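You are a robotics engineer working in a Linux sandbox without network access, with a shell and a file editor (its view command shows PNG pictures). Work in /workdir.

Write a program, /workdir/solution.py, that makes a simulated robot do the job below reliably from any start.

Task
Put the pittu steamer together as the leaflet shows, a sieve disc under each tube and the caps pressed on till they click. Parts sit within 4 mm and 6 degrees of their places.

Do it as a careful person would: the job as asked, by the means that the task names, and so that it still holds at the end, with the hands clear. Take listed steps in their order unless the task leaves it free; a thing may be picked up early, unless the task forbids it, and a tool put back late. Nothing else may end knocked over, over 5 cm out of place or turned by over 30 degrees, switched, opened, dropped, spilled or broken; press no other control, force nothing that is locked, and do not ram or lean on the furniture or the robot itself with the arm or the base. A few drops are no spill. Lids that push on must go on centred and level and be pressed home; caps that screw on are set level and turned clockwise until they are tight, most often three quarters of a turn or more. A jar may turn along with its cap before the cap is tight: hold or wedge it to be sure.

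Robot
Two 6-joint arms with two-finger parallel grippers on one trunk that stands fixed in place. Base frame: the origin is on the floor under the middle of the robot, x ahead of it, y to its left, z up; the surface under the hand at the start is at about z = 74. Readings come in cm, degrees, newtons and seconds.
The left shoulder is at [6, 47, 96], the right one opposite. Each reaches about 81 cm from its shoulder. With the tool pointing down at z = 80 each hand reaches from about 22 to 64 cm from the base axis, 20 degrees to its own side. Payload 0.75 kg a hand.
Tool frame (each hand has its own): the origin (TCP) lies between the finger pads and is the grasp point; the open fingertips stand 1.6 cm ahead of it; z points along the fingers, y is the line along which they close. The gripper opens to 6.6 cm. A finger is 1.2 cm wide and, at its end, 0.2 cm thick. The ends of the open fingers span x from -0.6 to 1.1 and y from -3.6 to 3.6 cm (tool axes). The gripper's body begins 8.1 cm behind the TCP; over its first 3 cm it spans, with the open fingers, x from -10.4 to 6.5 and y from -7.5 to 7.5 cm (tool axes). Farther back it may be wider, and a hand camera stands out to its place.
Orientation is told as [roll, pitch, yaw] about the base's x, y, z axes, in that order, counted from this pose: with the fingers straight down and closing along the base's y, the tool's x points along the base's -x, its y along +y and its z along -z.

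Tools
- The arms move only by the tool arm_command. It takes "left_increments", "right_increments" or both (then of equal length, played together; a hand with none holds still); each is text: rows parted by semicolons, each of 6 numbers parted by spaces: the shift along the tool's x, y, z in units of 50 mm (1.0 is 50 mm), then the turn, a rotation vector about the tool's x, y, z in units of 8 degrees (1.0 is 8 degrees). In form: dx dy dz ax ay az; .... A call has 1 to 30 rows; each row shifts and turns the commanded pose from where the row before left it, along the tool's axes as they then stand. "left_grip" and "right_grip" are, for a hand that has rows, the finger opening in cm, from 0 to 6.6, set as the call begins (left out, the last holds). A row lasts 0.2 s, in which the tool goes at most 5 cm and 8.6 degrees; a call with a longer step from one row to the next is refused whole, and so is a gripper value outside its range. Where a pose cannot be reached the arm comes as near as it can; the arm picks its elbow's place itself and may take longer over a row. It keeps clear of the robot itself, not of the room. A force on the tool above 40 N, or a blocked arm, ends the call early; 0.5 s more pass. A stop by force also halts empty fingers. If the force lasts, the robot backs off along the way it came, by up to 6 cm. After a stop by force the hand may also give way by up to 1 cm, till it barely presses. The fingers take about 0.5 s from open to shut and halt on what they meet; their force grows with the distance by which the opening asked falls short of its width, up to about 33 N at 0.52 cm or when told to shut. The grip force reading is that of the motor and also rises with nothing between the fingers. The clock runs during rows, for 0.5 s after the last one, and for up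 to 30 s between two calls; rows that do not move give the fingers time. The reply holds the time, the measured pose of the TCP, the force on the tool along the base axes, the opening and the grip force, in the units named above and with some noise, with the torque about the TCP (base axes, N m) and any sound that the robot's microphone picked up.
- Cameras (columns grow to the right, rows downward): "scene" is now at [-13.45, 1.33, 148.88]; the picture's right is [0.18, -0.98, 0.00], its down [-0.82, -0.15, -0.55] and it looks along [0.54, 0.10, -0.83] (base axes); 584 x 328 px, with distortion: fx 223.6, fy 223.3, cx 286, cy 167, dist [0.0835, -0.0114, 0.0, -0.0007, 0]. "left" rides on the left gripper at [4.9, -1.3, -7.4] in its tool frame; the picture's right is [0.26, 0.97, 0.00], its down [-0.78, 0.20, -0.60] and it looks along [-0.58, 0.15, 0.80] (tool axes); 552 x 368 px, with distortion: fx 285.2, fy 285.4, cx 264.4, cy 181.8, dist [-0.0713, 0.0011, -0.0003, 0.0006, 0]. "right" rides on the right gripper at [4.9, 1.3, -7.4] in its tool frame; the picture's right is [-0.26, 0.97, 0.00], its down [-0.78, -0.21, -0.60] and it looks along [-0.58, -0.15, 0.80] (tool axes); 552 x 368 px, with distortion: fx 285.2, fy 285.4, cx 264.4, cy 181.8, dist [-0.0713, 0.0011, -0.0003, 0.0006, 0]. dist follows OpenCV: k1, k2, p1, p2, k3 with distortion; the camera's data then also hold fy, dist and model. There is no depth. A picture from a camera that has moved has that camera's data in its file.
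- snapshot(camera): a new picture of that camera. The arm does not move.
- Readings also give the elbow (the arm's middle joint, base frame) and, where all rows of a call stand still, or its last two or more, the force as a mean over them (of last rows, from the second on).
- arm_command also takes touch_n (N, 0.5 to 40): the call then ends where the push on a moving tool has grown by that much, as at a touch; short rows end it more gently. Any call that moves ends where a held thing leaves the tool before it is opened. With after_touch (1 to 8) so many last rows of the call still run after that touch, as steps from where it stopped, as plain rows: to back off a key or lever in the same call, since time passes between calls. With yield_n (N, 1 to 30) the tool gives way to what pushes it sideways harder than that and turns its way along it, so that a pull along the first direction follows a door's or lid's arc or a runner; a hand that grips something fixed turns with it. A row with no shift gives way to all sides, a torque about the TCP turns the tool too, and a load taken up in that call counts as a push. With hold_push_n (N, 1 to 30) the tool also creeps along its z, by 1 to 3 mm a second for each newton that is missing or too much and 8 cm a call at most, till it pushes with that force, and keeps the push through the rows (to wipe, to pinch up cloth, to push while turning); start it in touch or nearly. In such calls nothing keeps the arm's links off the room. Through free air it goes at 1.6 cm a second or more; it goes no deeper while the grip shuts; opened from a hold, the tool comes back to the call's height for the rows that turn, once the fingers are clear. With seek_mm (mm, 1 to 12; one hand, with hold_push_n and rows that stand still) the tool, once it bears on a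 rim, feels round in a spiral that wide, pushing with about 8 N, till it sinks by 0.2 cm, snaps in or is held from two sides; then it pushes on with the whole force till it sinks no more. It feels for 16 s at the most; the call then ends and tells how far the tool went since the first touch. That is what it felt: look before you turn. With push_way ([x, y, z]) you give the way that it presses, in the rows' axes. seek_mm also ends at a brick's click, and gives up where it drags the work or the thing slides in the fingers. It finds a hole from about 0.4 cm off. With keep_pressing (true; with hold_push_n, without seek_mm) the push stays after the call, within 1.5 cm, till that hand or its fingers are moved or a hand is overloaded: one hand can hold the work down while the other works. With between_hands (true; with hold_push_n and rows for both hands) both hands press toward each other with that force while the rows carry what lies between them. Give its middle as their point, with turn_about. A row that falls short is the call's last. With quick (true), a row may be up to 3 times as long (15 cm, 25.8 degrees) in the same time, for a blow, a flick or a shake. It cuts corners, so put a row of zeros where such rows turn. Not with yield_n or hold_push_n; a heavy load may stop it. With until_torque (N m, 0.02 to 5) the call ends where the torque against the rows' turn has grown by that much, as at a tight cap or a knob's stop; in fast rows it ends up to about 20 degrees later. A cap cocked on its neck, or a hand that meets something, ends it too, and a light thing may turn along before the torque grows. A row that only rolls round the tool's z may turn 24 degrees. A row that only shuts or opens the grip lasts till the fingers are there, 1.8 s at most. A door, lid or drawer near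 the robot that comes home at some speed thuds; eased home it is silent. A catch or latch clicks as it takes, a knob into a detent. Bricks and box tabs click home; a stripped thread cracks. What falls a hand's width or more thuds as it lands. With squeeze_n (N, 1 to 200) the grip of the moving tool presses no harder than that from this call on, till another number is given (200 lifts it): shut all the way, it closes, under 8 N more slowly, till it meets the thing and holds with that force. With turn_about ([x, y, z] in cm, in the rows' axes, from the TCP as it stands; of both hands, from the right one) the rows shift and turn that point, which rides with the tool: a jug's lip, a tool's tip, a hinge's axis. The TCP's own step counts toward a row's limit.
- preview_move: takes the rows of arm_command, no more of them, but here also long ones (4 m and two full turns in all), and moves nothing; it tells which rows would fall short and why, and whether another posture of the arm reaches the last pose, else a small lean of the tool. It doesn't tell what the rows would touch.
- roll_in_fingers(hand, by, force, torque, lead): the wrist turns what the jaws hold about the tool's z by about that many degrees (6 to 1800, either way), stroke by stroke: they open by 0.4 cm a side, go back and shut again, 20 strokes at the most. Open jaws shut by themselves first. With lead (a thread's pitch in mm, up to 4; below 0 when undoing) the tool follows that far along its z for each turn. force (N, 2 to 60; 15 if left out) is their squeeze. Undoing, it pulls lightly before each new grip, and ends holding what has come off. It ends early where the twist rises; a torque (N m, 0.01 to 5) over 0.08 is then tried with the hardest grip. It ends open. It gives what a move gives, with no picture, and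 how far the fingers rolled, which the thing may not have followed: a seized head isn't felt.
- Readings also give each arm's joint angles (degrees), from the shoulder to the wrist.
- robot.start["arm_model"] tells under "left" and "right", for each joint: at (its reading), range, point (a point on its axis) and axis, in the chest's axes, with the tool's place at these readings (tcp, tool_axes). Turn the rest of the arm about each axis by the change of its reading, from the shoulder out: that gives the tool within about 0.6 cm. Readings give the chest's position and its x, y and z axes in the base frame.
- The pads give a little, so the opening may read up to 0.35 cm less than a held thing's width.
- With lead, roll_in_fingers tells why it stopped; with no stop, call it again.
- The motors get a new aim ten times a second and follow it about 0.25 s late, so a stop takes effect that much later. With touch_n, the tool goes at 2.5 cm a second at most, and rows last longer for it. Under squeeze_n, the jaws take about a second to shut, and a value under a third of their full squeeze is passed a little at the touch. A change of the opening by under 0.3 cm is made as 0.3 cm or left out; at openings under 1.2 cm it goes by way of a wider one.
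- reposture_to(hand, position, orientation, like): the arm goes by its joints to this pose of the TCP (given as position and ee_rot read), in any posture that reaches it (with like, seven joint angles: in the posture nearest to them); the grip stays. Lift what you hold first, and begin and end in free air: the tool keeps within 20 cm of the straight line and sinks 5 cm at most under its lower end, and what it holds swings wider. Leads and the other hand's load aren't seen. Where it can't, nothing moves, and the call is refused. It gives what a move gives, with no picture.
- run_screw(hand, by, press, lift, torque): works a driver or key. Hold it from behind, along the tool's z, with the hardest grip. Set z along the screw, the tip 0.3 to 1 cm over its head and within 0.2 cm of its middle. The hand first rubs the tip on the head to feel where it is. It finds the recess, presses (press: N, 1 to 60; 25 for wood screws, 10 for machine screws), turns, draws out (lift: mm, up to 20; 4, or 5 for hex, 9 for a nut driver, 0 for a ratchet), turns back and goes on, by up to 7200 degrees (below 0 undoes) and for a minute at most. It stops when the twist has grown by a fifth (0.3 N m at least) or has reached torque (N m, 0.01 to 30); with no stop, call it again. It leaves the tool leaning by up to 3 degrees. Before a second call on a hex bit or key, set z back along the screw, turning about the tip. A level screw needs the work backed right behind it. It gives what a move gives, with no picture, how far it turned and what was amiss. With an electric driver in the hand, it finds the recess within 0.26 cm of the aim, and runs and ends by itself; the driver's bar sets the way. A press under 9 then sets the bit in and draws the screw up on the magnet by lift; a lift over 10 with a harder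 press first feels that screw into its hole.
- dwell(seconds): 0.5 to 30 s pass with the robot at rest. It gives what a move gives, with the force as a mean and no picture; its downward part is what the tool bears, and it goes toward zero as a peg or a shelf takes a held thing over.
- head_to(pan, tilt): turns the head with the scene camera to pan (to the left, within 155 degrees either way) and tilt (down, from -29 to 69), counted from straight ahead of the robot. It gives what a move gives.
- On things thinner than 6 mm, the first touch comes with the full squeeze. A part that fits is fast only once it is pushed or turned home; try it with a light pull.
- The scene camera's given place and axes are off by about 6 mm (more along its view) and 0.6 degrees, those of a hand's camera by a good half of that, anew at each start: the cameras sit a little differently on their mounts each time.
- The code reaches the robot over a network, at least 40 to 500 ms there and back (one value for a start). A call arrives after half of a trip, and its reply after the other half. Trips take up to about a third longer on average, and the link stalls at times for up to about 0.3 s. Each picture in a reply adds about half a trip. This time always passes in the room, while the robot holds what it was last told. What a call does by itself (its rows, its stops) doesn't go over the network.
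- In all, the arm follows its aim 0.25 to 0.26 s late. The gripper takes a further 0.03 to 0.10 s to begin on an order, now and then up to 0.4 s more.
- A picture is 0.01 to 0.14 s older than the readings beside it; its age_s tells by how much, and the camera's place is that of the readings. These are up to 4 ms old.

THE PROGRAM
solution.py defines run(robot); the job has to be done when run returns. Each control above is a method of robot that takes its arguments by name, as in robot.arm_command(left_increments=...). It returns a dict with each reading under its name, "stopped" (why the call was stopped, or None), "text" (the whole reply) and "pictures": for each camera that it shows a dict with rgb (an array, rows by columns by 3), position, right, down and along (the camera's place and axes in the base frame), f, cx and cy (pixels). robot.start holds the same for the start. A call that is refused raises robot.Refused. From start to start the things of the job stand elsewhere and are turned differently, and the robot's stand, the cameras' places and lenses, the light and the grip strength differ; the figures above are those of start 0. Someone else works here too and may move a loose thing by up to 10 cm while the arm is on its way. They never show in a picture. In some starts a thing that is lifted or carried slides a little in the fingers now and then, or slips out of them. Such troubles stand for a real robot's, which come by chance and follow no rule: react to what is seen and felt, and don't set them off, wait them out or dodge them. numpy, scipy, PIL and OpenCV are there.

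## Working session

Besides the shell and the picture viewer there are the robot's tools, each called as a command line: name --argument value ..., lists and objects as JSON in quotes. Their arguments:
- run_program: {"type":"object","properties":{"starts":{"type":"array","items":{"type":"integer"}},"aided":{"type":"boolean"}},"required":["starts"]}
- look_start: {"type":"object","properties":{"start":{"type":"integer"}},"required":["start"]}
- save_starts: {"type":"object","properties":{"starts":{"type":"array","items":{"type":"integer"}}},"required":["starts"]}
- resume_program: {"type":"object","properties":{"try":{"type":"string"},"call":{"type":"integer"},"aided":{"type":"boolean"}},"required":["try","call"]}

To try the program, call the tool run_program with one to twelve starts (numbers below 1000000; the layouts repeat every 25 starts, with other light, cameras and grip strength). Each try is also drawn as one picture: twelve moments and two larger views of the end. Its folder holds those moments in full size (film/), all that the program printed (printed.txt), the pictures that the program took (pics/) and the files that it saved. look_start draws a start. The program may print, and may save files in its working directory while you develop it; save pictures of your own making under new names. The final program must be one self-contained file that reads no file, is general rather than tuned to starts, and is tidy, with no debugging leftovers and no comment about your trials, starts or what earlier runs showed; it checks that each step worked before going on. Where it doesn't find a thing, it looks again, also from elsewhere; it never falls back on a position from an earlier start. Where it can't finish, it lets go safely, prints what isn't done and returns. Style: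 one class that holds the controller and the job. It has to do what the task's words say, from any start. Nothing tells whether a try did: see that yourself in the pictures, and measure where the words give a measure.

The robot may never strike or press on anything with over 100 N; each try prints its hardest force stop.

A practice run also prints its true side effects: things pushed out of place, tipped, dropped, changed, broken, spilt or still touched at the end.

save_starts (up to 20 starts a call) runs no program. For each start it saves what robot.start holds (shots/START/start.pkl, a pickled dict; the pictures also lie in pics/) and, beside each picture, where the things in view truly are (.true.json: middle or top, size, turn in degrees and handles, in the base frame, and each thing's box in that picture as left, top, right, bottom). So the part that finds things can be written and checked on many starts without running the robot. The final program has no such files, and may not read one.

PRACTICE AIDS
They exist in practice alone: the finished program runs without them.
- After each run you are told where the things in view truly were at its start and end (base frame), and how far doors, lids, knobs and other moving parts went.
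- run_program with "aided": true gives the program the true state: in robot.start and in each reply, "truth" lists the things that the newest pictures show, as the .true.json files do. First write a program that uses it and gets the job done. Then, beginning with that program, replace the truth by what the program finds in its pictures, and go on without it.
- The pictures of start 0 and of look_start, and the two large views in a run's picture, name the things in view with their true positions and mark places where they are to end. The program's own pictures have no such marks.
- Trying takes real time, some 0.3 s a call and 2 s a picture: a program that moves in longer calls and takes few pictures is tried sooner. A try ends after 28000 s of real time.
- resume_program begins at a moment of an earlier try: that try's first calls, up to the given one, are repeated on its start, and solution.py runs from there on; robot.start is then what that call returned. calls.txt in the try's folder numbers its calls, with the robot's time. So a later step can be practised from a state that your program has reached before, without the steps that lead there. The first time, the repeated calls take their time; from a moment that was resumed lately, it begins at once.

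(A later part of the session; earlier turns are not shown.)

run_program --starts '[135,136,137,138,139,140,141,142,143,144,145,146]'

```text
start 135: the program ran to its end; ended at 842 s after 455 calls; force stops 0; side effects: none; picture: runs/027_start135/film.png
truly, at the start (base frame, cm): steamer pot middle [41.6, 21.6, 78.4], turned 87.0 degrees; steamer lid middle [56.1, 45.0, 77.0], turned -162.0 degrees; valve weight middle [40.2, 36.5, 75.2], turned -179.0 degrees; sieve disc middle [59.3, -13.2, 75.2], turned 145.0 degrees; pittu tube middle [53.4, -1.6, 80.2], turned 151.0 degrees; sieve disc middle [29.0, -15.4, 75.2], turned -102.0 degrees; pittu tube middle [63.1, 7.5, 80.2], turned -138.0 degrees; sieve disc middle [42.8, 0.3, 75.2], turned -74.0 degrees; pittu tube middle [61.8, -3.7, 80.2], turned -10.0 degrees; tube cap middle [61.3, 23.8, 75.7], turned -63.0 degrees; tube cap middle [29.7, 4.7, 75.7], turned -157.0 degrees; tube cap middle [46.0, -13.1, 75.7], turned 60.0 degrees; brass cockerel middle [36.0, -22.9, 77.4], turned -90.0 degrees; ribbed stem middle [34.0, -30.0, 76.1], turned 90.0 degrees; bulbous stem middle [34.0, -37.0, 76.8], turned 90.0 degrees; five-armed crown middle [49.1, -31.5, 75.1], turned -90.0 degrees
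truly, at the end (base frame, cm): steamer pot middle [41.6, 21.6, 78.4], turned 87.0 degrees; steamer lid middle [41.5, 21.7, 85.0], turned 164.0 degrees; valve weight middle [41.5, 21.8, 88.0], turned -153.0 degrees; pittu tube middle [46.4, 23.0, 89.6], turned -180.0 degrees; pittu tube middle [37.9, 25.4, 89.6], turned -135.0 degrees; pittu tube middle [40.0, 16.8, 89.6], turned 14.0 degrees; tube cap middle [40.0, 16.8, 96.4], turned -83.0 degrees; tube cap middle [46.4, 23.0, 96.4], turned -127.0 degrees; tube cap middle [37.9, 25.4, 96.4], turned 95.0 degrees; bulbous stem middle [34.0, -37.0, 76.8], turned 90.0 degrees; lamp foot middle [44.0, -51.0, 83.1], turned 90.0 degrees; ribbed stem middle [34.0, -30.0, 76.1], turned 90.0 degrees; oil cup middle [34.0, -65.0, 75.1], turned 90.0 degrees; oil cup middle [44.4, -65.0, 75.1], turned 90.0 degrees; brass cockerel middle [36.0, -22.9, 77.4], turned -90.0 degrees; five-armed crown middle [49.1, -31.5, 75.1], turned -90.0 degrees
The steamer is put together.

start 136: the program ran to its end; ended at 759 s after 366 calls; force stops 0; side effects: none; picture: runs/027_start136/film.png
truly, at the start (base frame, cm): steamer pot middle [46.5, 5.8, 78.4], turned 86.0 degrees; steamer lid middle [47.9, 29.5, 77.0], turned -69.0 degrees; valve weight middle [33.2, 17.1, 75.2], turned -18.0 degrees; sieve disc middle [26.2, 7.5, 75.2], turned -29.0 degrees; pittu tube middle [62.5, -29.9, 80.2], turned 131.0 degrees; sieve disc middle [60.9, 2.2, 75.2], turned 20.0 degrees; pittu tube middle [52.4, -11.7, 80.2], turned -85.0 degrees; sieve disc middle [54.1, -29.8, 75.2], turned 12.0 degrees; pittu tube middle [60.8, -17.9, 80.2], turned 58.0 degrees; tube cap middle [32.0, -20.5, 75.7], turned 6.0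 degrees; tube cap middle [41.4, -14.8, 75.7], turned 63.0 degrees; tube cap middle [43.5, -27.2, 75.7], turned -7.0 degrees; brass cockerel middle [36.0, -37.9, 77.4], turned -90.0 degrees; ribbed stem middle [34.0, -45.0, 76.1], turned 90.0 degrees
truly, at the end (base frame, cm): steamer pot middle [39.1, -0.1, 78.4], turned 85.0 degrees; steamer lid middle [39.1, -0.2, 85.0], turned -91.0 degrees; valve weight middle [39.1, -0.3, 88.0], turned -26.0 degrees; pittu tube middle [36.4, -4.6, 89.6], turned 168.0 degrees; pittu tube middle [44.2, -0.4, 89.6], turned -72.0 degrees; pittu tube middle [36.6, 4.2, 89.6], turned 89.0 degrees; tube cap middle [36.4, -4.6, 96.4], turned 14.0 degrees; tube cap middle [36.6, 4.2, 96.4], turned 66.0 degrees; tube cap middle [44.2, -0.4, 96.4], turned 15.0 degrees; bulbous stem middle [34.0, -52.0, 76.8], turned 90.0 degrees; ribbed stem middle [34.0, -45.0, 76.1], turned 90.0 degrees; brass cockerel middle [36.0, -37.9, 77.4], turned -90.0 degrees; five-armed crown middle [49.1, -46.5, 75.1], turned -90.0 degrees; lamp foot middle [44.0, -66.0, 83.1], turned 90.0 degrees
The steamer is put together.

start 137: the program ran to its end; ended at 925 s after 470 calls; force stops 0; side effects: none; picture: runs/027_start137/film.png
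truly, at the start (base frame, cm): steamer pot middle [45.8, 11.0, 78.4], turned 93.0 degrees; steamer lid middle [42.5, 33.7, 77.0], turned 164.0 degrees; valve weight middle [28.9, 14.5, 75.2], turned 72.0 degrees; sieve disc middle [28.7, 1.5, 75.2], turned 110.0 degrees; pittu tube middle [57.6, -27.0, 80.2], turned -111.0 degrees; sieve disc middle [31.3, -13.5, 75.2], turned -12.0 degrees; pittu tube middle [63.2, 6.2, 80.2], turned -26.0 degrees; sieve disc middle [39.4, -14.1, 75.2], turned 167.0 degrees; pittu tube middle [56.2, -7.8, 80.2], turned 24.0 degrees; tube cap middle [39.2, -5.0, 75.7], turned 70.0 degrees; tube cap middle [55.4, -18.7, 75.7], turned 85.0 degrees; tube cap middle [41.6, -23.5, 75.7], turned -52.0 degrees; brass cockerel middle [36.0, -32.9, 77.4], turned -90.0 degrees; ribbed stem middle [34.0, -40.0, 76.1], turned 90.0 degrees; five-armed crown middle [49.1, -41.5, 75.1], turned -90.0 degrees; bulbous stem middle [34.0, -47.0, 76.8], turned 90.0 degrees
truly, at the end (base frame, cm): steamer pot middle [45.8, 11.0, 78.4], turned 93.0 degrees; steamer lid middle [45.7, 11.0, 85.0], turned 157.0 degrees; valve weight middle [45.7, 11.0, 88.0], turned 86.0 degrees; pittu tube middle [43.8, 6.3, 89.6], turned -53.0 degrees; pittu tube middle [50.8, 11.7, 89.6], turned -29.0 degrees; pittu tube middle [42.6, 15.1, 89.6], turned 67.0 degrees; tube cap middle [50.8, 11.7, 96.4], turned 119.0 degrees; tube cap middle [42.6, 15.1, 96.4], turned 134.0 degrees; tube cap middle [43.8, 6.3, 96.4], turned -11.0 degrees; bulbous stem middle [34.0, -47.0, 76.8], turned 90.0 degrees; ribbed stem middle [34.0, -40.0, 76.1], turned 90.0 degrees; brass cockerel middle [36.0, -32.9, 77.4], turned -90.0 degrees; lamp foot middle [44.0, -61.0, 83.1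], turned 90.0 degrees; five-armed crown middle [49.1, -41.5, 75.1], turned -90.0 degrees; oil cup middle [34.0, -75.0, 75.1], turned 90.0 degrees
The steamer is put together.

start 138: the program ran to its end; ended at 720 s after 368 calls; force stops 0; side effects: none; picture: runs/027_start138/film.png
truly, at the start (base frame, cm): steamer pot middle [46.0, -4.4, 78.4], turned 87.0 degrees; steamer lid middle [62.4, 17.2, 77.0], turned 94.0 degrees; valve weight middle [27.8, 9.4, 75.2], turned -22.0 degrees; sieve disc middle [32.1, -14.6, 75.2], turned 90.0 degrees; pittu tube middle [66.7, -32.5, 80.2], turned -31.0 degrees; sieve disc middle [57.0, -19.2, 75.2], turned -58.0 degrees; pittu tube middle [67.6, -20.6, 80.2], turned -78.0 degrees; sieve disc middle [37.2, -20.9, 75.2], turned 180.0 degrees; pittu tube middle [69.7, -7.2, 80.2], turned -58.0 degrees; tube cap middle [46.6, -19.2, 75.7], turned -82.0 degrees; tube cap middle [56.8, -30.4, 75.7], turned 87.0 degrees; tube cap middle [43.4, -34.9, 75.7], turned -25.0 degrees; brass cockerel middle [41.0, -47.9, 77.4], turned -90.0 degrees; ribbed stem middle [39.0, -55.0, 76.1], turned 90.0 degrees
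truly, at the end (base frame, cm): steamer pot middle [46.0, -4.4, 78.4], turned 87.0 degrees; steamer lid middle [45.9, -4.5, 85.0], turned 54.0 degrees; valve weight middle [45.8, -4.5, 88.0], turned -59.0 degrees; sieve disc middle [50.5, -2.5, 84.4], turned 83.0 degrees; pittu tube middle [50.5, -2.4, 89.6], turned 0.0 degrees; sieve disc middle [41.7, -1.5, 84.4], turned -35.0 degrees; pittu tube middle [41.7, -1.5, 89.6], turned -49.0 degrees; sieve disc middle [45.4, -9.5, 84.4], turned -147.0 degrees; pittu tube middle [45.4, -9.6, 89.6], turned -73.0 degrees; tube cap middle [45.4, -9.6, 96.4], turned -87.0 degrees; tube cap middle [50.6, -2.4, 96.4], turned 113.0 degrees; tube cap middle [41.7, -1.5, 96.4], turned 8.0 degrees; brass cockerel middle [41.0, -47.9, 77.4], turned -90.0 degrees; ribbed stem middle [39.0, -55.0, 76.1], turned 90.0 degrees; bulbous stem middle [39.0, -62.0, 76.8], turned 90.0 degrees; five-armed crown middle [54.1, -56.5, 75.1], turned -90.0 degrees
The steamer is put together.

start 139: the program ran to its end; ended at 749 s after 398 calls; force stops 0; side effects: none; picture: runs/027_start139/film.png
truly, at the start (base frame, cm): steamer pot middle [38.0, 25.1, 78.4], turned 98.0 degrees; steamer lid middle [50.3, 47.4, 77.0], turned -87.0 degrees; valve weight middle [30.4, 51.1, 75.2], turned 71.0 degrees; sieve disc middle [32.6, 10.1, 75.2], turned 101.0 degrees; pittu tube middle [58.8, 11.3, 80.2], turned 6.0 degrees; sieve disc middle [27.3, -2.2, 75.2], turned -155.0 degrees; pittu tube middle [60.1, 2.9, 80.2], turned -175.0 degrees; sieve disc middle [35.7, 1.6, 75.2], turned 113.0 degrees; pittu tube middle [66.5, -12.1, 80.2], turned 132.0 degrees; tube cap middle [54.1, 20.3, 75.7], turned 90.0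 degrees; tube cap middle [51.0, 2.1, 75.7], turned -51.0 degrees; tube cap middle [55.7, -9.8, 75.7], turned 90.0 degrees; oil cup middle [44.4, -60.0, 75.1], turned 90.0 degrees; oil cup middle [34.0, -60.0, 75.1], turned 90.0 degrees; oil cup middle [39.2, -67.6, 75.1], turned 90.0 degrees; oil cup middle [49.6, -67.6, 75.1], turned 90.0 degrees
truly, at the end (base frame, cm): steamer pot middle [38.0, 25.1, 78.4], turned 98.0 degrees; steamer lid middle [38.0, 25.2, 85.0], turned -77.0 degrees; valve weight middle [38.0, 25.2, 88.0], turned 27.0 degrees; pittu tube middle [43.0, 26.4, 89.6], turned 11.0 degrees; pittu tube middle [36.5, 20.3, 89.6], turned -177.0 degrees; pittu tube middle [34.5, 28.9, 89.6], turned 178.0 degrees; tube cap middle [43.0, 26.4, 96.4], turned 90.0 degrees; tube cap middle [36.5, 20.3, 96.4], turned -47.0 degrees; tube cap middle [34.5, 28.9, 96.4], turned 126.0 degrees; lamp foot middle [44.0, -46.0, 83.1], turned 90.0 degrees; bulbous stem middle [34.0, -32.0, 76.8], turned 90.0 degrees; oil cup middle [34.0, -60.0, 75.1], turned 90.0 degrees; oil cup middle [44.4, -60.0, 75.1], turned 90.0 degrees; ribbed stem middle [34.0, -25.0, 76.1], turned 90.0 degrees; oil cup middle [39.2, -67.6, 75.1], turned 90.0 degrees; oil cup middle [54.8, -60.0, 75.1], turned 90.0 degrees
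The steamer is put together.

start 140: the program ran to its end; ended at 1021 s after 511 calls; force stops 0; side effects: none; picture: runs/027_start140/film.png
truly, at the start (base frame, cm): steamer pot middle [44.0, 9.5, 78.4], turned 90.0 degrees; steamer lid middle [51.4, 31.7, 77.0], turned 5.0 degrees; valve weight middle [26.2, 19.8, 75.2], turned -45.0 degrees; sieve disc middle [62.9, 5.7, 75.2], turned 92.0 degrees; pittu tube middle [58.4, 14.7, 80.2], turned -170.0 degrees; sieve disc middle [52.8, -25.0, 75.2], turned -59.0 degrees; pittu tube middle [52.0, -11.6, 80.2], turned 95.0 degrees; sieve disc middle [44.8, -8.4, 75.2], turned -93.0 degrees; pittu tube middle [60.4, -7.3, 80.2], turned -69.0 degrees; tube cap middle [28.0, 7.9, 75.7], turned 94.0 degrees; tube cap middle [33.9, -16.6, 75.7], turned -70.0 degrees; tube cap middle [42.8, -26.0, 75.7], turned 102.0 degrees; brass cockerel middle [36.0, -32.9, 77.4], turned -90.0 degrees; ribbed stem middle [34.0, -40.0, 76.1], turned 90.0 degrees; five-armed crown middle [49.1, -41.5, 75.1], turned -90.0 degrees; bulbous stem middle [34.0, -47.0, 76.8], turned 90.0 degrees
truly, at the end (base frame, cm): steamer pot middle [46.1, 22.9, 78.4], turned 91.0 degrees; steamer lid middle [46.2, 22.9, 85.0], turned -64.0 degrees; valve weight middle [46.2, 22.9, 88.0], turned -21.0 degrees; pittu tube middle [50.8, 25.1, 89.6], turned -165.0 degrees; pittu tube middle [45.8, 17.7, 89.6], turned 132.0 degrees; pittu tube middle [42.0, 25.7, 89.6], turned -35.0 degrees; tube cap middle [50.8, 25.1, 96.4], turned 128.0 degrees; tube cap middle [45.8, 17.7, 96.4], turned -27.0 degrees; tube cap middle [42.0, 25.7, 96.4], turned 161.0 degrees; bulbous stem middle [34.0, -47.0, 76.8], turned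 90.0 degrees; ribbed stem middle [34.0, -40.0, 76.1], turned 90.0 degrees; brass cockerel middle [36.0, -32.9, 77.4], turned -90.0 degrees; lamp foot middle [44.0, -61.0, 83.1], turned 90.0 degrees; five-armed crown middle [49.1, -41.5, 75.1], turned -90.0 degrees; oil cup middle [34.0, -75.0, 75.1], turned 90.0 degrees
The steamer is put together.

start 141: the program ran to its end; ended at 1066 s after 472 calls; force stops 0; side effects: none; picture: runs/027_start141/film.png
truly, at the start (base frame, cm): steamer pot middle [41.9, 10.7, 78.4], turned 80.0 degrees; steamer lid middle [50.6, 34.4, 77.0], turned -18.0 degrees; valve weight middle [29.7, 30.7, 75.2], turned -113.0 degrees; sieve disc middle [26.0, -14.2, 75.2], turned 171.0 degrees; pittu tube middle [59.8, 4.8, 80.2], turned 71.0 degrees; sieve disc middle [36.5, -7.9, 75.2], turned 50.0 degrees; pittu tube middle [48.7, -6.5, 80.2], turned 6.0 degrees; sieve disc middle [42.7, -20.9, 75.2], turned 168.0 degrees; pittu tube middle [64.2, -19.3, 80.2], turned 21.0 degrees; tube cap middle [59.1, 17.5, 75.7], turned -83.0 degrees; tube cap middle [51.5, -19.6, 75.7], turned -5.0 degrees; tube cap middle [58.4, -5.2, 75.7], turned -129.0 degrees; brass cockerel middle [36.0, -32.9, 77.4], turned -90.0 degrees; ribbed stem middle [34.0, -40.0, 76.1], turned 90.0 degrees
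truly, at the end (base frame, cm): steamer pot middle [41.9, 10.7, 78.4], turned 80.0 degrees; steamer lid middle [42.0, 10.6, 85.0], turned -63.0 degrees; valve weight middle [42.0, 10.7, 88.0], turned -123.0 degrees; pittu tube middle [37.8, 13.5, 89.6], turned 98.0 degrees; pittu tube middle [41.7, 5.6, 89.6], turned 35.0 degrees; pittu tube middle [46.5, 13.0, 89.6], turned 77.0 degrees; tube cap middle [41.7, 5.6, 96.4], turned -117.0 degrees; tube cap middle [46.5, 13.0, 96.4], turned 60.0 degrees; tube cap middle [37.8, 13.5, 96.4], turned -94.0 degrees; bulbous stem middle [34.0, -47.0, 76.8], turned 90.0 degrees; ribbed stem middle [34.0, -40.0, 76.1], turned 90.0 degrees; brass cockerel middle [36.0, -32.9, 77.4], turned -90.0 degrees; lamp foot middle [44.0, -61.0, 83.1], turned 90.0 degrees; five-armed crown middle [49.1, -41.5, 75.1], turned -90.0 degrees; oil cup middle [34.0, -75.0, 75.1], turned 90.0 degrees; oil cup middle [44.4, -75.0, 75.1], turned 90.0 degrees
The steamer is put together.

start 142: the program ran to its end; ended at 870 s after 447 calls; force stops 0; side effects: none; picture: runs/027_start142/film.png
truly, at the start (base frame, cm): steamer pot middle [47.3, 20.6, 78.4], turned 84.0 degrees; steamer lid middle [47.0, 44.2, 77.0], turned 76.0 degrees; valve weight middle [31.3, 33.1, 75.2], turned 31.0 degrees; sieve disc middle [30.5, -0.8, 75.2], turned 109.0 degrees; pittu tube middle [51.9, -7.5, 80.2], turned -5.0 degrees; sieve disc middle [30.8, 13.8, 75.2], turned 140.0 degrees; pittu tube middle [62.7, -15.0, 80.2], turned 17.0 degrees; sieve disc middle [26.7, -14.5, 75.2], turned -60.0 degrees; pittu tube middle [39.5, 4.1, 80.2], turned -177.0 degrees; tube cap middle [43.5, -16.9, 75.7], turned -82.0 degrees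; tube cap middle [62.0, 1.1, 75.7], turned 134.0 degrees; tube cap middle [49.5, 5.5, 75.7], turned -169.0 degrees; brass cockerel middle [36.0, -22.9, 77.4], turned -90.0 degrees; ribbed stem middle [34.0, -30.0, 76.1], turned 90.0 degrees; bulbous stem middle [34.0, -37.0, 76.8], turned 90.0 degrees; five-armed crown middle [49.1, -31.5, 75.1], turned -90.0 degrees
truly, at the end (base frame, cm): steamer pot middle [47.3, 20.6, 78.4], turned 84.0 degrees; steamer lid middle [47.3, 20.6, 85.0], turned 47.0 degrees; valve weight middle [47.3, 20.6, 88.0], turned 27.0 degrees; pittu tube middle [46.1, 15.6, 89.6], turned 24.0 degrees; pittu tube middle [43.5, 24.0, 89.6], turned 70.0 degrees; pittu tube middle [52.1, 22.1, 89.6], turned -153.0 degrees; tube cap middle [46.1, 15.6, 96.4], turned -43.0 degrees; tube cap middle [43.5, 24.0, 96.4], turned 150.0 degrees; tube cap middle [52.1, 22.1, 96.4], turned -154.0 degrees; bulbous stem middle [34.0, -37.0, 76.8], turned 90.0 degrees; lamp foot middle [44.0, -51.0, 83.1], turned 90.0 degrees; ribbed stem middle [34.0, -30.0, 76.1], turned 90.0 degrees; oil cup middle [34.0, -65.0, 75.1], turned 90.0 degrees; oil cup middle [44.4, -65.0, 75.1], turned 90.0 degrees; brass cockerel middle [36.0, -22.9, 77.4], turned -90.0 degrees; five-armed crown middle [49.1, -31.5, 75.1], turned -90.0 degrees
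The steamer is put together.

start 143: the program ran to its end; ended at 1102 s after 485 calls; force stops 0; side effects: none; picture: runs/027_start143/film.png
truly, at the start (base frame, cm): steamer pot middle [43.3, 9.1, 78.4], turned 90.0 degrees; steamer lid middle [49.3, 31.9, 77.0], turned -170.0 degrees; valve weight middle [26.3, 20.2, 75.2], turned -144.0 degrees; sieve disc middle [57.4, 17.3, 75.2], turned 80.0 degrees; pittu tube middle [61.7, 5.3, 80.2], turned 37.0 degrees; sieve disc middle [31.6, -5.5, 75.2], turned 92.0 degrees; pittu tube middle [60.1, -23.4, 80.2], turned 168.0 degrees; sieve disc middle [34.6, -16.3, 75.2], turned 155.0 degrees; pittu tube middle [51.7, -13.4, 80.2], turned -113.0 degrees; tube cap middle [39.7, -6.5, 75.7], turned 116.0 degrees; tube cap middle [45.9, -23.9, 75.7], turned 5.0 degrees; brass cockerel middle [36.0, -32.9, 77.4], turned -90.0 degrees
truly, at the end (base frame, cm): steamer pot middle [43.3, 9.1, 78.4], turned 90.0 degrees; steamer lid middle [43.4, 9.1, 85.0], turned 164.0 degrees; valve weight middle [43.4, 9.1, 88.0], turned -150.0 degrees; pittu tube middle [39.8, 12.7, 89.6], turned 53.0 degrees; pittu tube middle [42.0, 4.2, 89.6], turned -140.0 degrees; pittu tube middle [48.3, 10.4, 89.6], turned -64.0 degrees; tube cap middle [48.3, 10.4, 96.4], turned 158.0 degrees; tube cap middle [39.8, 12.7, 96.4], turned -132.0 degrees; tube cap middle [42.0, 4.2, 96.4], turned 49.0 degrees; bulbous stem middle [34.0, -47.0, 76.8], turned 90.0 degrees; ribbed stem middle [34.0, -40.0, 76.1], turned 90.0 degrees; brass cockerel middle [36.0, -32.9, 77.4], turned -90.0 degrees; lamp foot middle [44.0, -61.0, 83.1], turned 90.0 degrees; five-armed crown middle [49.1, -41.5, 75.1], turned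 -90.0 degrees; oil cup middle [34.0, -75.0, 75.1], turned 90.0 degrees
truly, parts that move: light switch rocker turns from -7 (shut) to 7 (open) degrees: 7 at the start, 7 to 7 on the way, 7 at the end
The steamer is put together.

start 144: the program ran to its end; ended at 915 s after 463 calls; force stops 0; side effects: none; picture: runs/027_start144/film.png
truly, at the start (base frame, cm): steamer pot middle [48.7, 14.0, 78.4], turned 93.0 degrees; steamer lid middle [56.9, 36.5, 77.0], turned -15.0 degrees; valve weight middle [42.2, 33.8, 75.2], turned -48.0 degrees; sieve disc middle [31.1, 9.8, 75.2], turned 78.0 degrees; pittu tube middle [66.3, 0.0, 80.2], turned -81.0 degrees; sieve disc middle [31.7, -7.3, 75.2], turned 111.0 degrees; pittu tube middle [67.3, -11.8, 80.2], turned -176.0 degrees; sieve disc middle [42.0, -2.5, 75.2], turned 28.0 degrees; pittu tube middle [52.6, -19.5, 80.2], turned -126.0 degrees; tube cap middle [51.7, -0.6, 75.7], turned 91.0 degrees; tube cap middle [53.6, -10.7, 75.7], turned 83.0 degrees; tube cap middle [31.5, -15.9, 75.7], turned -40.0 degrees; brass cockerel middle [41.0, -27.9, 77.4], turned -90.0 degrees; ribbed stem middle [39.0, -35.0, 76.1], turned 90.0 degrees; bulbous stem middle [39.0, -42.0, 76.8], turned 90.0 degrees; five-armed crown middle [54.1, -36.5, 75.1], turned -90.0 degrees
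truly, at the end (base frame, cm): steamer pot middle [48.6, 14.1, 78.4], turned 92.0 degrees; steamer lid middle [48.5, 14.0, 85.0], turned -56.0 degrees; valve weight middle [48.5, 14.1, 88.0], turned -66.0 degrees; pittu tube middle [43.9, 16.3, 89.6], turned -7.0 degrees; pittu tube middle [52.7, 16.9, 89.6], turned -131.0 degrees; pittu tube middle [48.8, 8.9, 89.6], turned -88.0 degrees; tube cap middle [43.9, 16.3, 96.4], turned 104.0 degrees; tube cap middle [52.7, 16.9, 96.4], turned 120.0 degrees; tube cap middle [48.8, 8.9, 96.4], turned -13.0 degrees; bulbous stem middle [39.0, -42.0, 76.8], turned 90.0 degrees; ribbed stem middle [39.0, -35.0, 76.1], turned 90.0 degrees; lamp foot middle [49.0, -56.0, 83.1], turned 90.0 degrees; brass cockerel middle [41.0, -27.9, 77.4], turned -90.0 degrees; oil cup middle [39.0, -70.0, 75.1], turned 90.0 degrees; five-armed crown middle [54.1, -36.5, 75.1], turned -90.0 degrees; oil cup middle [49.4, -70.0, 75.1], turned 90.0 degrees
The steamer is put together.

start 145: the program ran to its end; ended at 741 s after 379 calls; force stops 0; side effects: none; picture: runs/027_start145/film.png
truly, at the start (base frame, cm): steamer pot middle [36.0, 27.7, 78.4], turned 102.0 degrees; steamer lid middle [47.3, 50.2, 77.0], turned 178.0 degrees; valve weight middle [35.3, 44.5, 75.2], turned 93.0 degrees; sieve disc middle [27.6, 7.6, 75.2], turned 85.0 degrees; pittu tube middle [55.8, 29.6, 80.2], turned 13.0 degrees; sieve disc middle [41.7, 1.5, 75.2], turned -88.0 degrees; pittu tube middle [38.9, -12.0, 80.2], turned -23.0 degrees; sieve disc middle [28.2, -5.5, 75.2], turned 122.0 degrees; pittu tube middle [48.2, -12.4, 80.2], turned 36.0 degrees; tube cap middle [47.2, 9.0, 75.7], turned -7.0 degrees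; tube cap middle [38.3, 9.6, 75.7], turned -8.0 degrees; tube cap middle [52.1, 1.0, 75.7], turned 77.0 degrees; brass cockerel middle [31.0, -17.9, 77.4], turned -90.0 degrees; ribbed stem middle [29.0, -25.0, 76.1], turned 90.0 degrees; five-armed crown middle [44.1, -26.5, 75.1], turned -90.0 degrees; bulbous stem middle [29.0, -32.0, 76.8], turned 90.0 degrees
truly, at the end (base frame, cm): steamer pot middle [36.0, 27.7, 78.4], turned 102.0 degrees; steamer lid middle [35.9, 27.7, 85.0], turned 173.0 degrees; valve weight middle [35.9, 27.7, 88.0], turned 115.0 degrees; pittu tube middle [40.7, 29.7, 89.6], turned 6.0 degrees; pittu tube middle [35.3, 22.7, 89.6], turned 2.0 degrees; pittu tube middle [31.9, 30.9, 89.6], turned 73.0 degrees; tube cap middle [40.7, 29.7, 96.4], turned 11.0 degrees; tube cap middle [35.3, 22.7, 96.4], turned 2.0 degrees; tube cap middle [31.9, 30.9, 96.4], turned 89.0 degrees; lamp foot middle [39.0, -46.0, 83.1], turned 90.0 degrees; bulbous stem middle [29.0, -32.0, 76.8], turned 90.0 degrees; oil cup middle [29.0, -60.0, 75.1], turned 90.0 degrees; oil cup middle [39.4, -60.0, 75.1], turned 90.0 degrees; oil cup middle [34.2, -67.6, 75.1], turned 90.0 degrees; ribbed stem middle [29.0, -25.0, 76.1], turned 90.0 degrees; oil cup middle [49.8, -60.0, 75.1], turned 90.0 degrees
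The steamer is put together.

start 146: the program ran to its end; ended at 1065 s after 530 calls; force stops 0; side effects: none; picture: runs/027_start146/film.png
truly, at the start (base frame, cm): steamer pot middle [44.0, 9.5, 78.4], turned 90.0 degrees; steamer lid middle [35.8, 32.8, 77.0], turned 48.0 degrees; valve weight middle [31.5, 5.2, 75.2], turned 93.0 degrees; sieve disc middle [59.1, 1.3, 75.2], turned 119.0 degrees; pittu tube middle [59.2, 15.2, 80.2], turned -168.0 degrees; sieve disc middle [33.7, -15.1, 75.2], turned -151.0 degrees; pittu tube middle [60.8, -9.2, 80.2], turned -83.0 degrees; sieve disc middle [32.9, -26.0, 75.2], turned 18.0 degrees; pittu tube middle [53.1, -10.5, 80.2], turned -6.0 degrees; tube cap middle [28.8, -3.5, 75.7], turned 107.0 degrees; tube cap middle [42.0, -4.9, 75.7], turned 78.0 degrees; tube cap middle [48.2, -27.5, 75.7], turned -95.0 degrees; brass cockerel middle [36.0, -32.9, 77.4], turned -90.0 degrees; ribbed stem middle [34.0, -40.0, 76.1], turned 90.0 degrees; bulbous stem middle [34.0, -47.0, 76.8], turned 90.0 degrees; five-armed crown middle [49.1, -41.5, 75.1], turned -90.0 degrees
truly, at the end (base frame, cm): steamer pot middle [44.2, 13.5, 78.4], turned 89.0 degrees; steamer lid middle [44.3, 13.5, 85.0], turned 32.0 degrees; valve weight middle [44.4, 13.5, 88.0], turned 175.0 degrees; pittu tube middle [41.6, 17.8, 89.6], turned -177.0 degrees; pittu tube middle [42.0, 9.0, 89.6], turned -47.0 degrees; pittu tube middle [49.4, 13.7, 89.6], turned 44.0 degrees; tube cap middle [49.4, 13.7, 96.4], turned 135.0 degrees; tube cap middle [42.0, 9.0, 96.4], turned 103.0 degrees; tube cap middle [41.6, 17.8, 96.4], turned -41.0 degrees; bulbous stem middle [34.0, -47.0, 76.8], turned 90.0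 degrees; ribbed stem middle [34.0, -40.0, 76.1], turned 90.0 degrees; brass cockerel middle [36.0, -32.9, 77.4], turned -90.0 degrees; lamp foot middle [44.0, -61.0, 83.1], turned 90.0 degrees; five-armed crown middle [49.1, -41.5, 75.1], turned -90.0 degrees; oil cup middle [34.0, -75.0, 75.1], turned 90.0 degrees
The steamer is put together.
```

View /workdir/runs/027_start140/film.png

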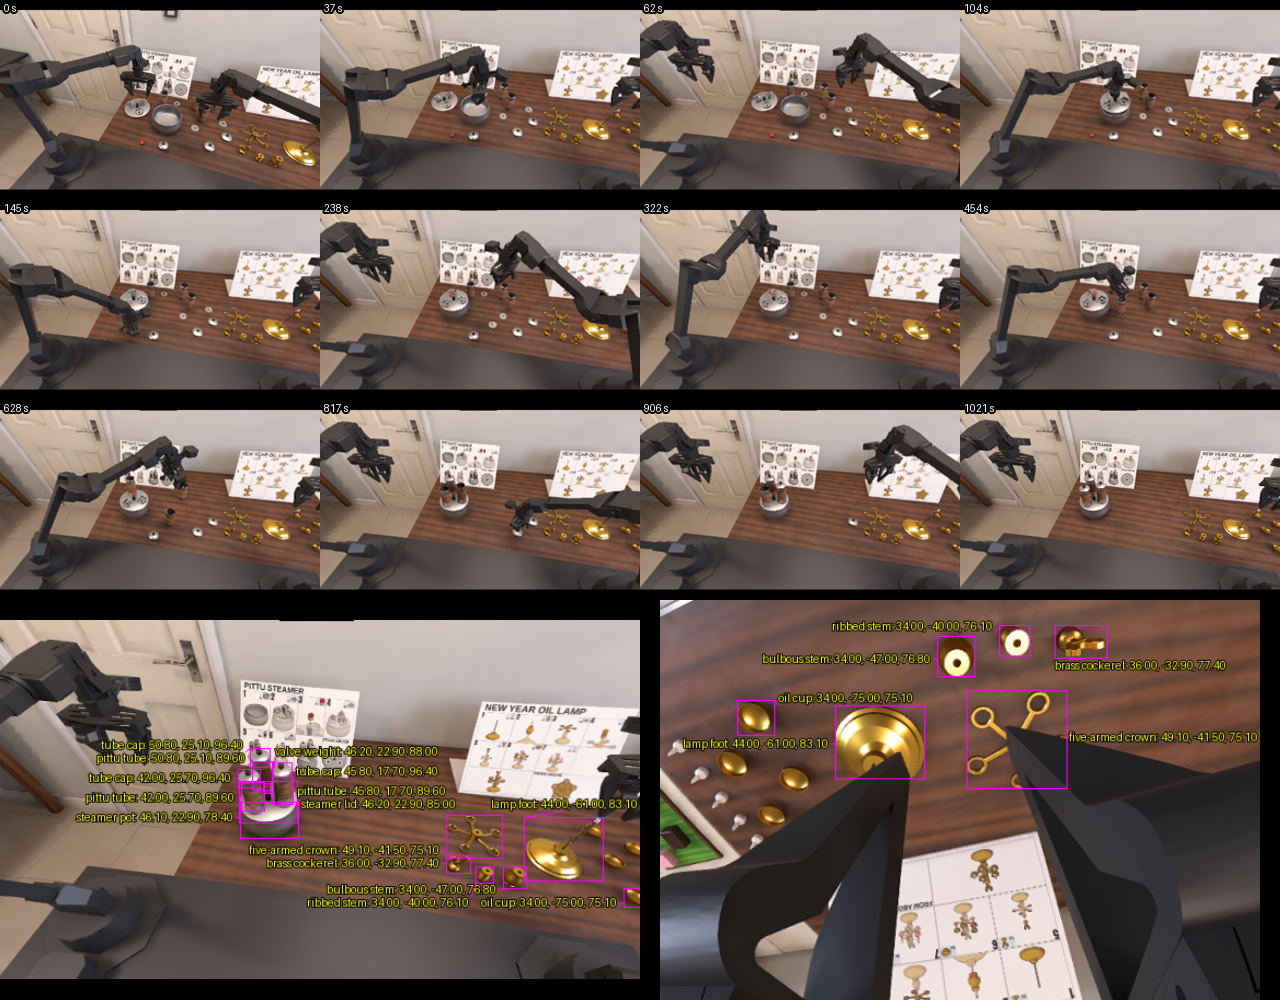

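```bash
cd /workdir && ls runs/027_start140 runs/027_start140/film && ls runs/027_start140/pics | head -5 && ls runs/027_start140/pics | wc -l && head -c 1500 runs/027_start140/calls.txt; for d in runs/027_*; do echo $d $(grep -c "" $d/calls.txt) $(grep -ci "left the tool" $d/calls.txt) $(grep -ci "thud" $d/calls.txt) $(grep -ci "snap[^s]" $d/calls.txt); done
```

```text
runs/027_start140:
calls.txt
film
film.png
pics
printed.txt
solution.py

runs/027_start140/film:
00_0s.png
01_37s.png
02_62s.png
03_104s.png
04_145s.png
05_238s.png
06_322s.png
07_454s.png
08_628s.png
09_817s.png
10_906s.png
11_1021s.png
000_left.json
000_left.png
000_right.json
000_right.png
000_scene.json
258
1 1.4 s arm_command
2 1.5 s snapshot
3 6.1 s arm_command
4 6.2 s snapshot
5 8.0 s arm_command
6 8.0 s snapshot
7 13.7 s arm_command
8 13.8 s snapshot
9 15.1 s head_to
10 15.1 s snapshot
11 19.0 s arm_command
12 19.1 s snapshot
13 23.8 s arm_command
14 23.8 s snapshot
15 28.0 s arm_command
16 29.4 s arm_command
17 29.5 s snapshot
18 33.0 s arm_command
19 33.1 s snapshot
20 37.0 s arm_command
21 37.1 s snapshot
22 39.6 s arm_command
23 42.8 s arm_command
24 42.9 s snapshot
25 48.5 s arm_command
26 52.8 s arm_command
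27 52.9 s snapshot
28 56.8 s arm_command
29 58.2 s arm_command
30 58.3 s snapshot
31 62.1 s arm_command
32 62.2 s snapshot
33 65.3 s arm_command
34 65.4 s snapshot
35 67.4 s arm_command
36 70.2 s arm_command
37 70.3 s snapshot
38 75.5 s arm_command
39 78.9 s arm_command
40 81.7 s arm_command
41 81.8 s snapshot
42 83.6 s arm_command
43 83.7 s snapshot
44 86.3 s arm_command
45 87.5 s arm_command
46 88.9 s arm_command
47 89.0 s snapshot
48 91.6 s arm_command
49 95.8 s arm_command
50 100.1 s arm_command
51 100.2 s snapshot
52 104.1 s arm_command
53 105.3 s arm_command
54 107.3 s arm_command
55 107.4 s snapshot
56 110.2 s arm_command
57 112.2 s arm_command
58 116.9 s arm_command
59 118.7 s arm_command
60 120.5 s arm_command
61 122.3 s arm_command
62 124.1 s arm_command
63 125.9 s arm_command
64 127.1 s arm_command
65 128.5 s arm_command
66 128.6 s snapshot
67 130.7 s arm_command
68 135.8 s arm_command
69 137.6 s arm_command
70 137.7 s snapshot
71 139.4 s arm_command
72 1runs/027_start135 455 0 0 0
runs/027_start136 366 0 0 0
runs/027_start137 470 0 0 0
runs/027_start138 368 0 0 0
runs/027_start139 398 0 0 0
runs/027_start140 511 0 0 0
runs/027_start141 472 0 0 0
runs/027_start142 447 0 0 0
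runs/027_start143 485 0 0 0
runs/027_start144 463 0 0 0
runs/027_start145 379 0 0 0
runs/027_start146 530 0 0 0
```

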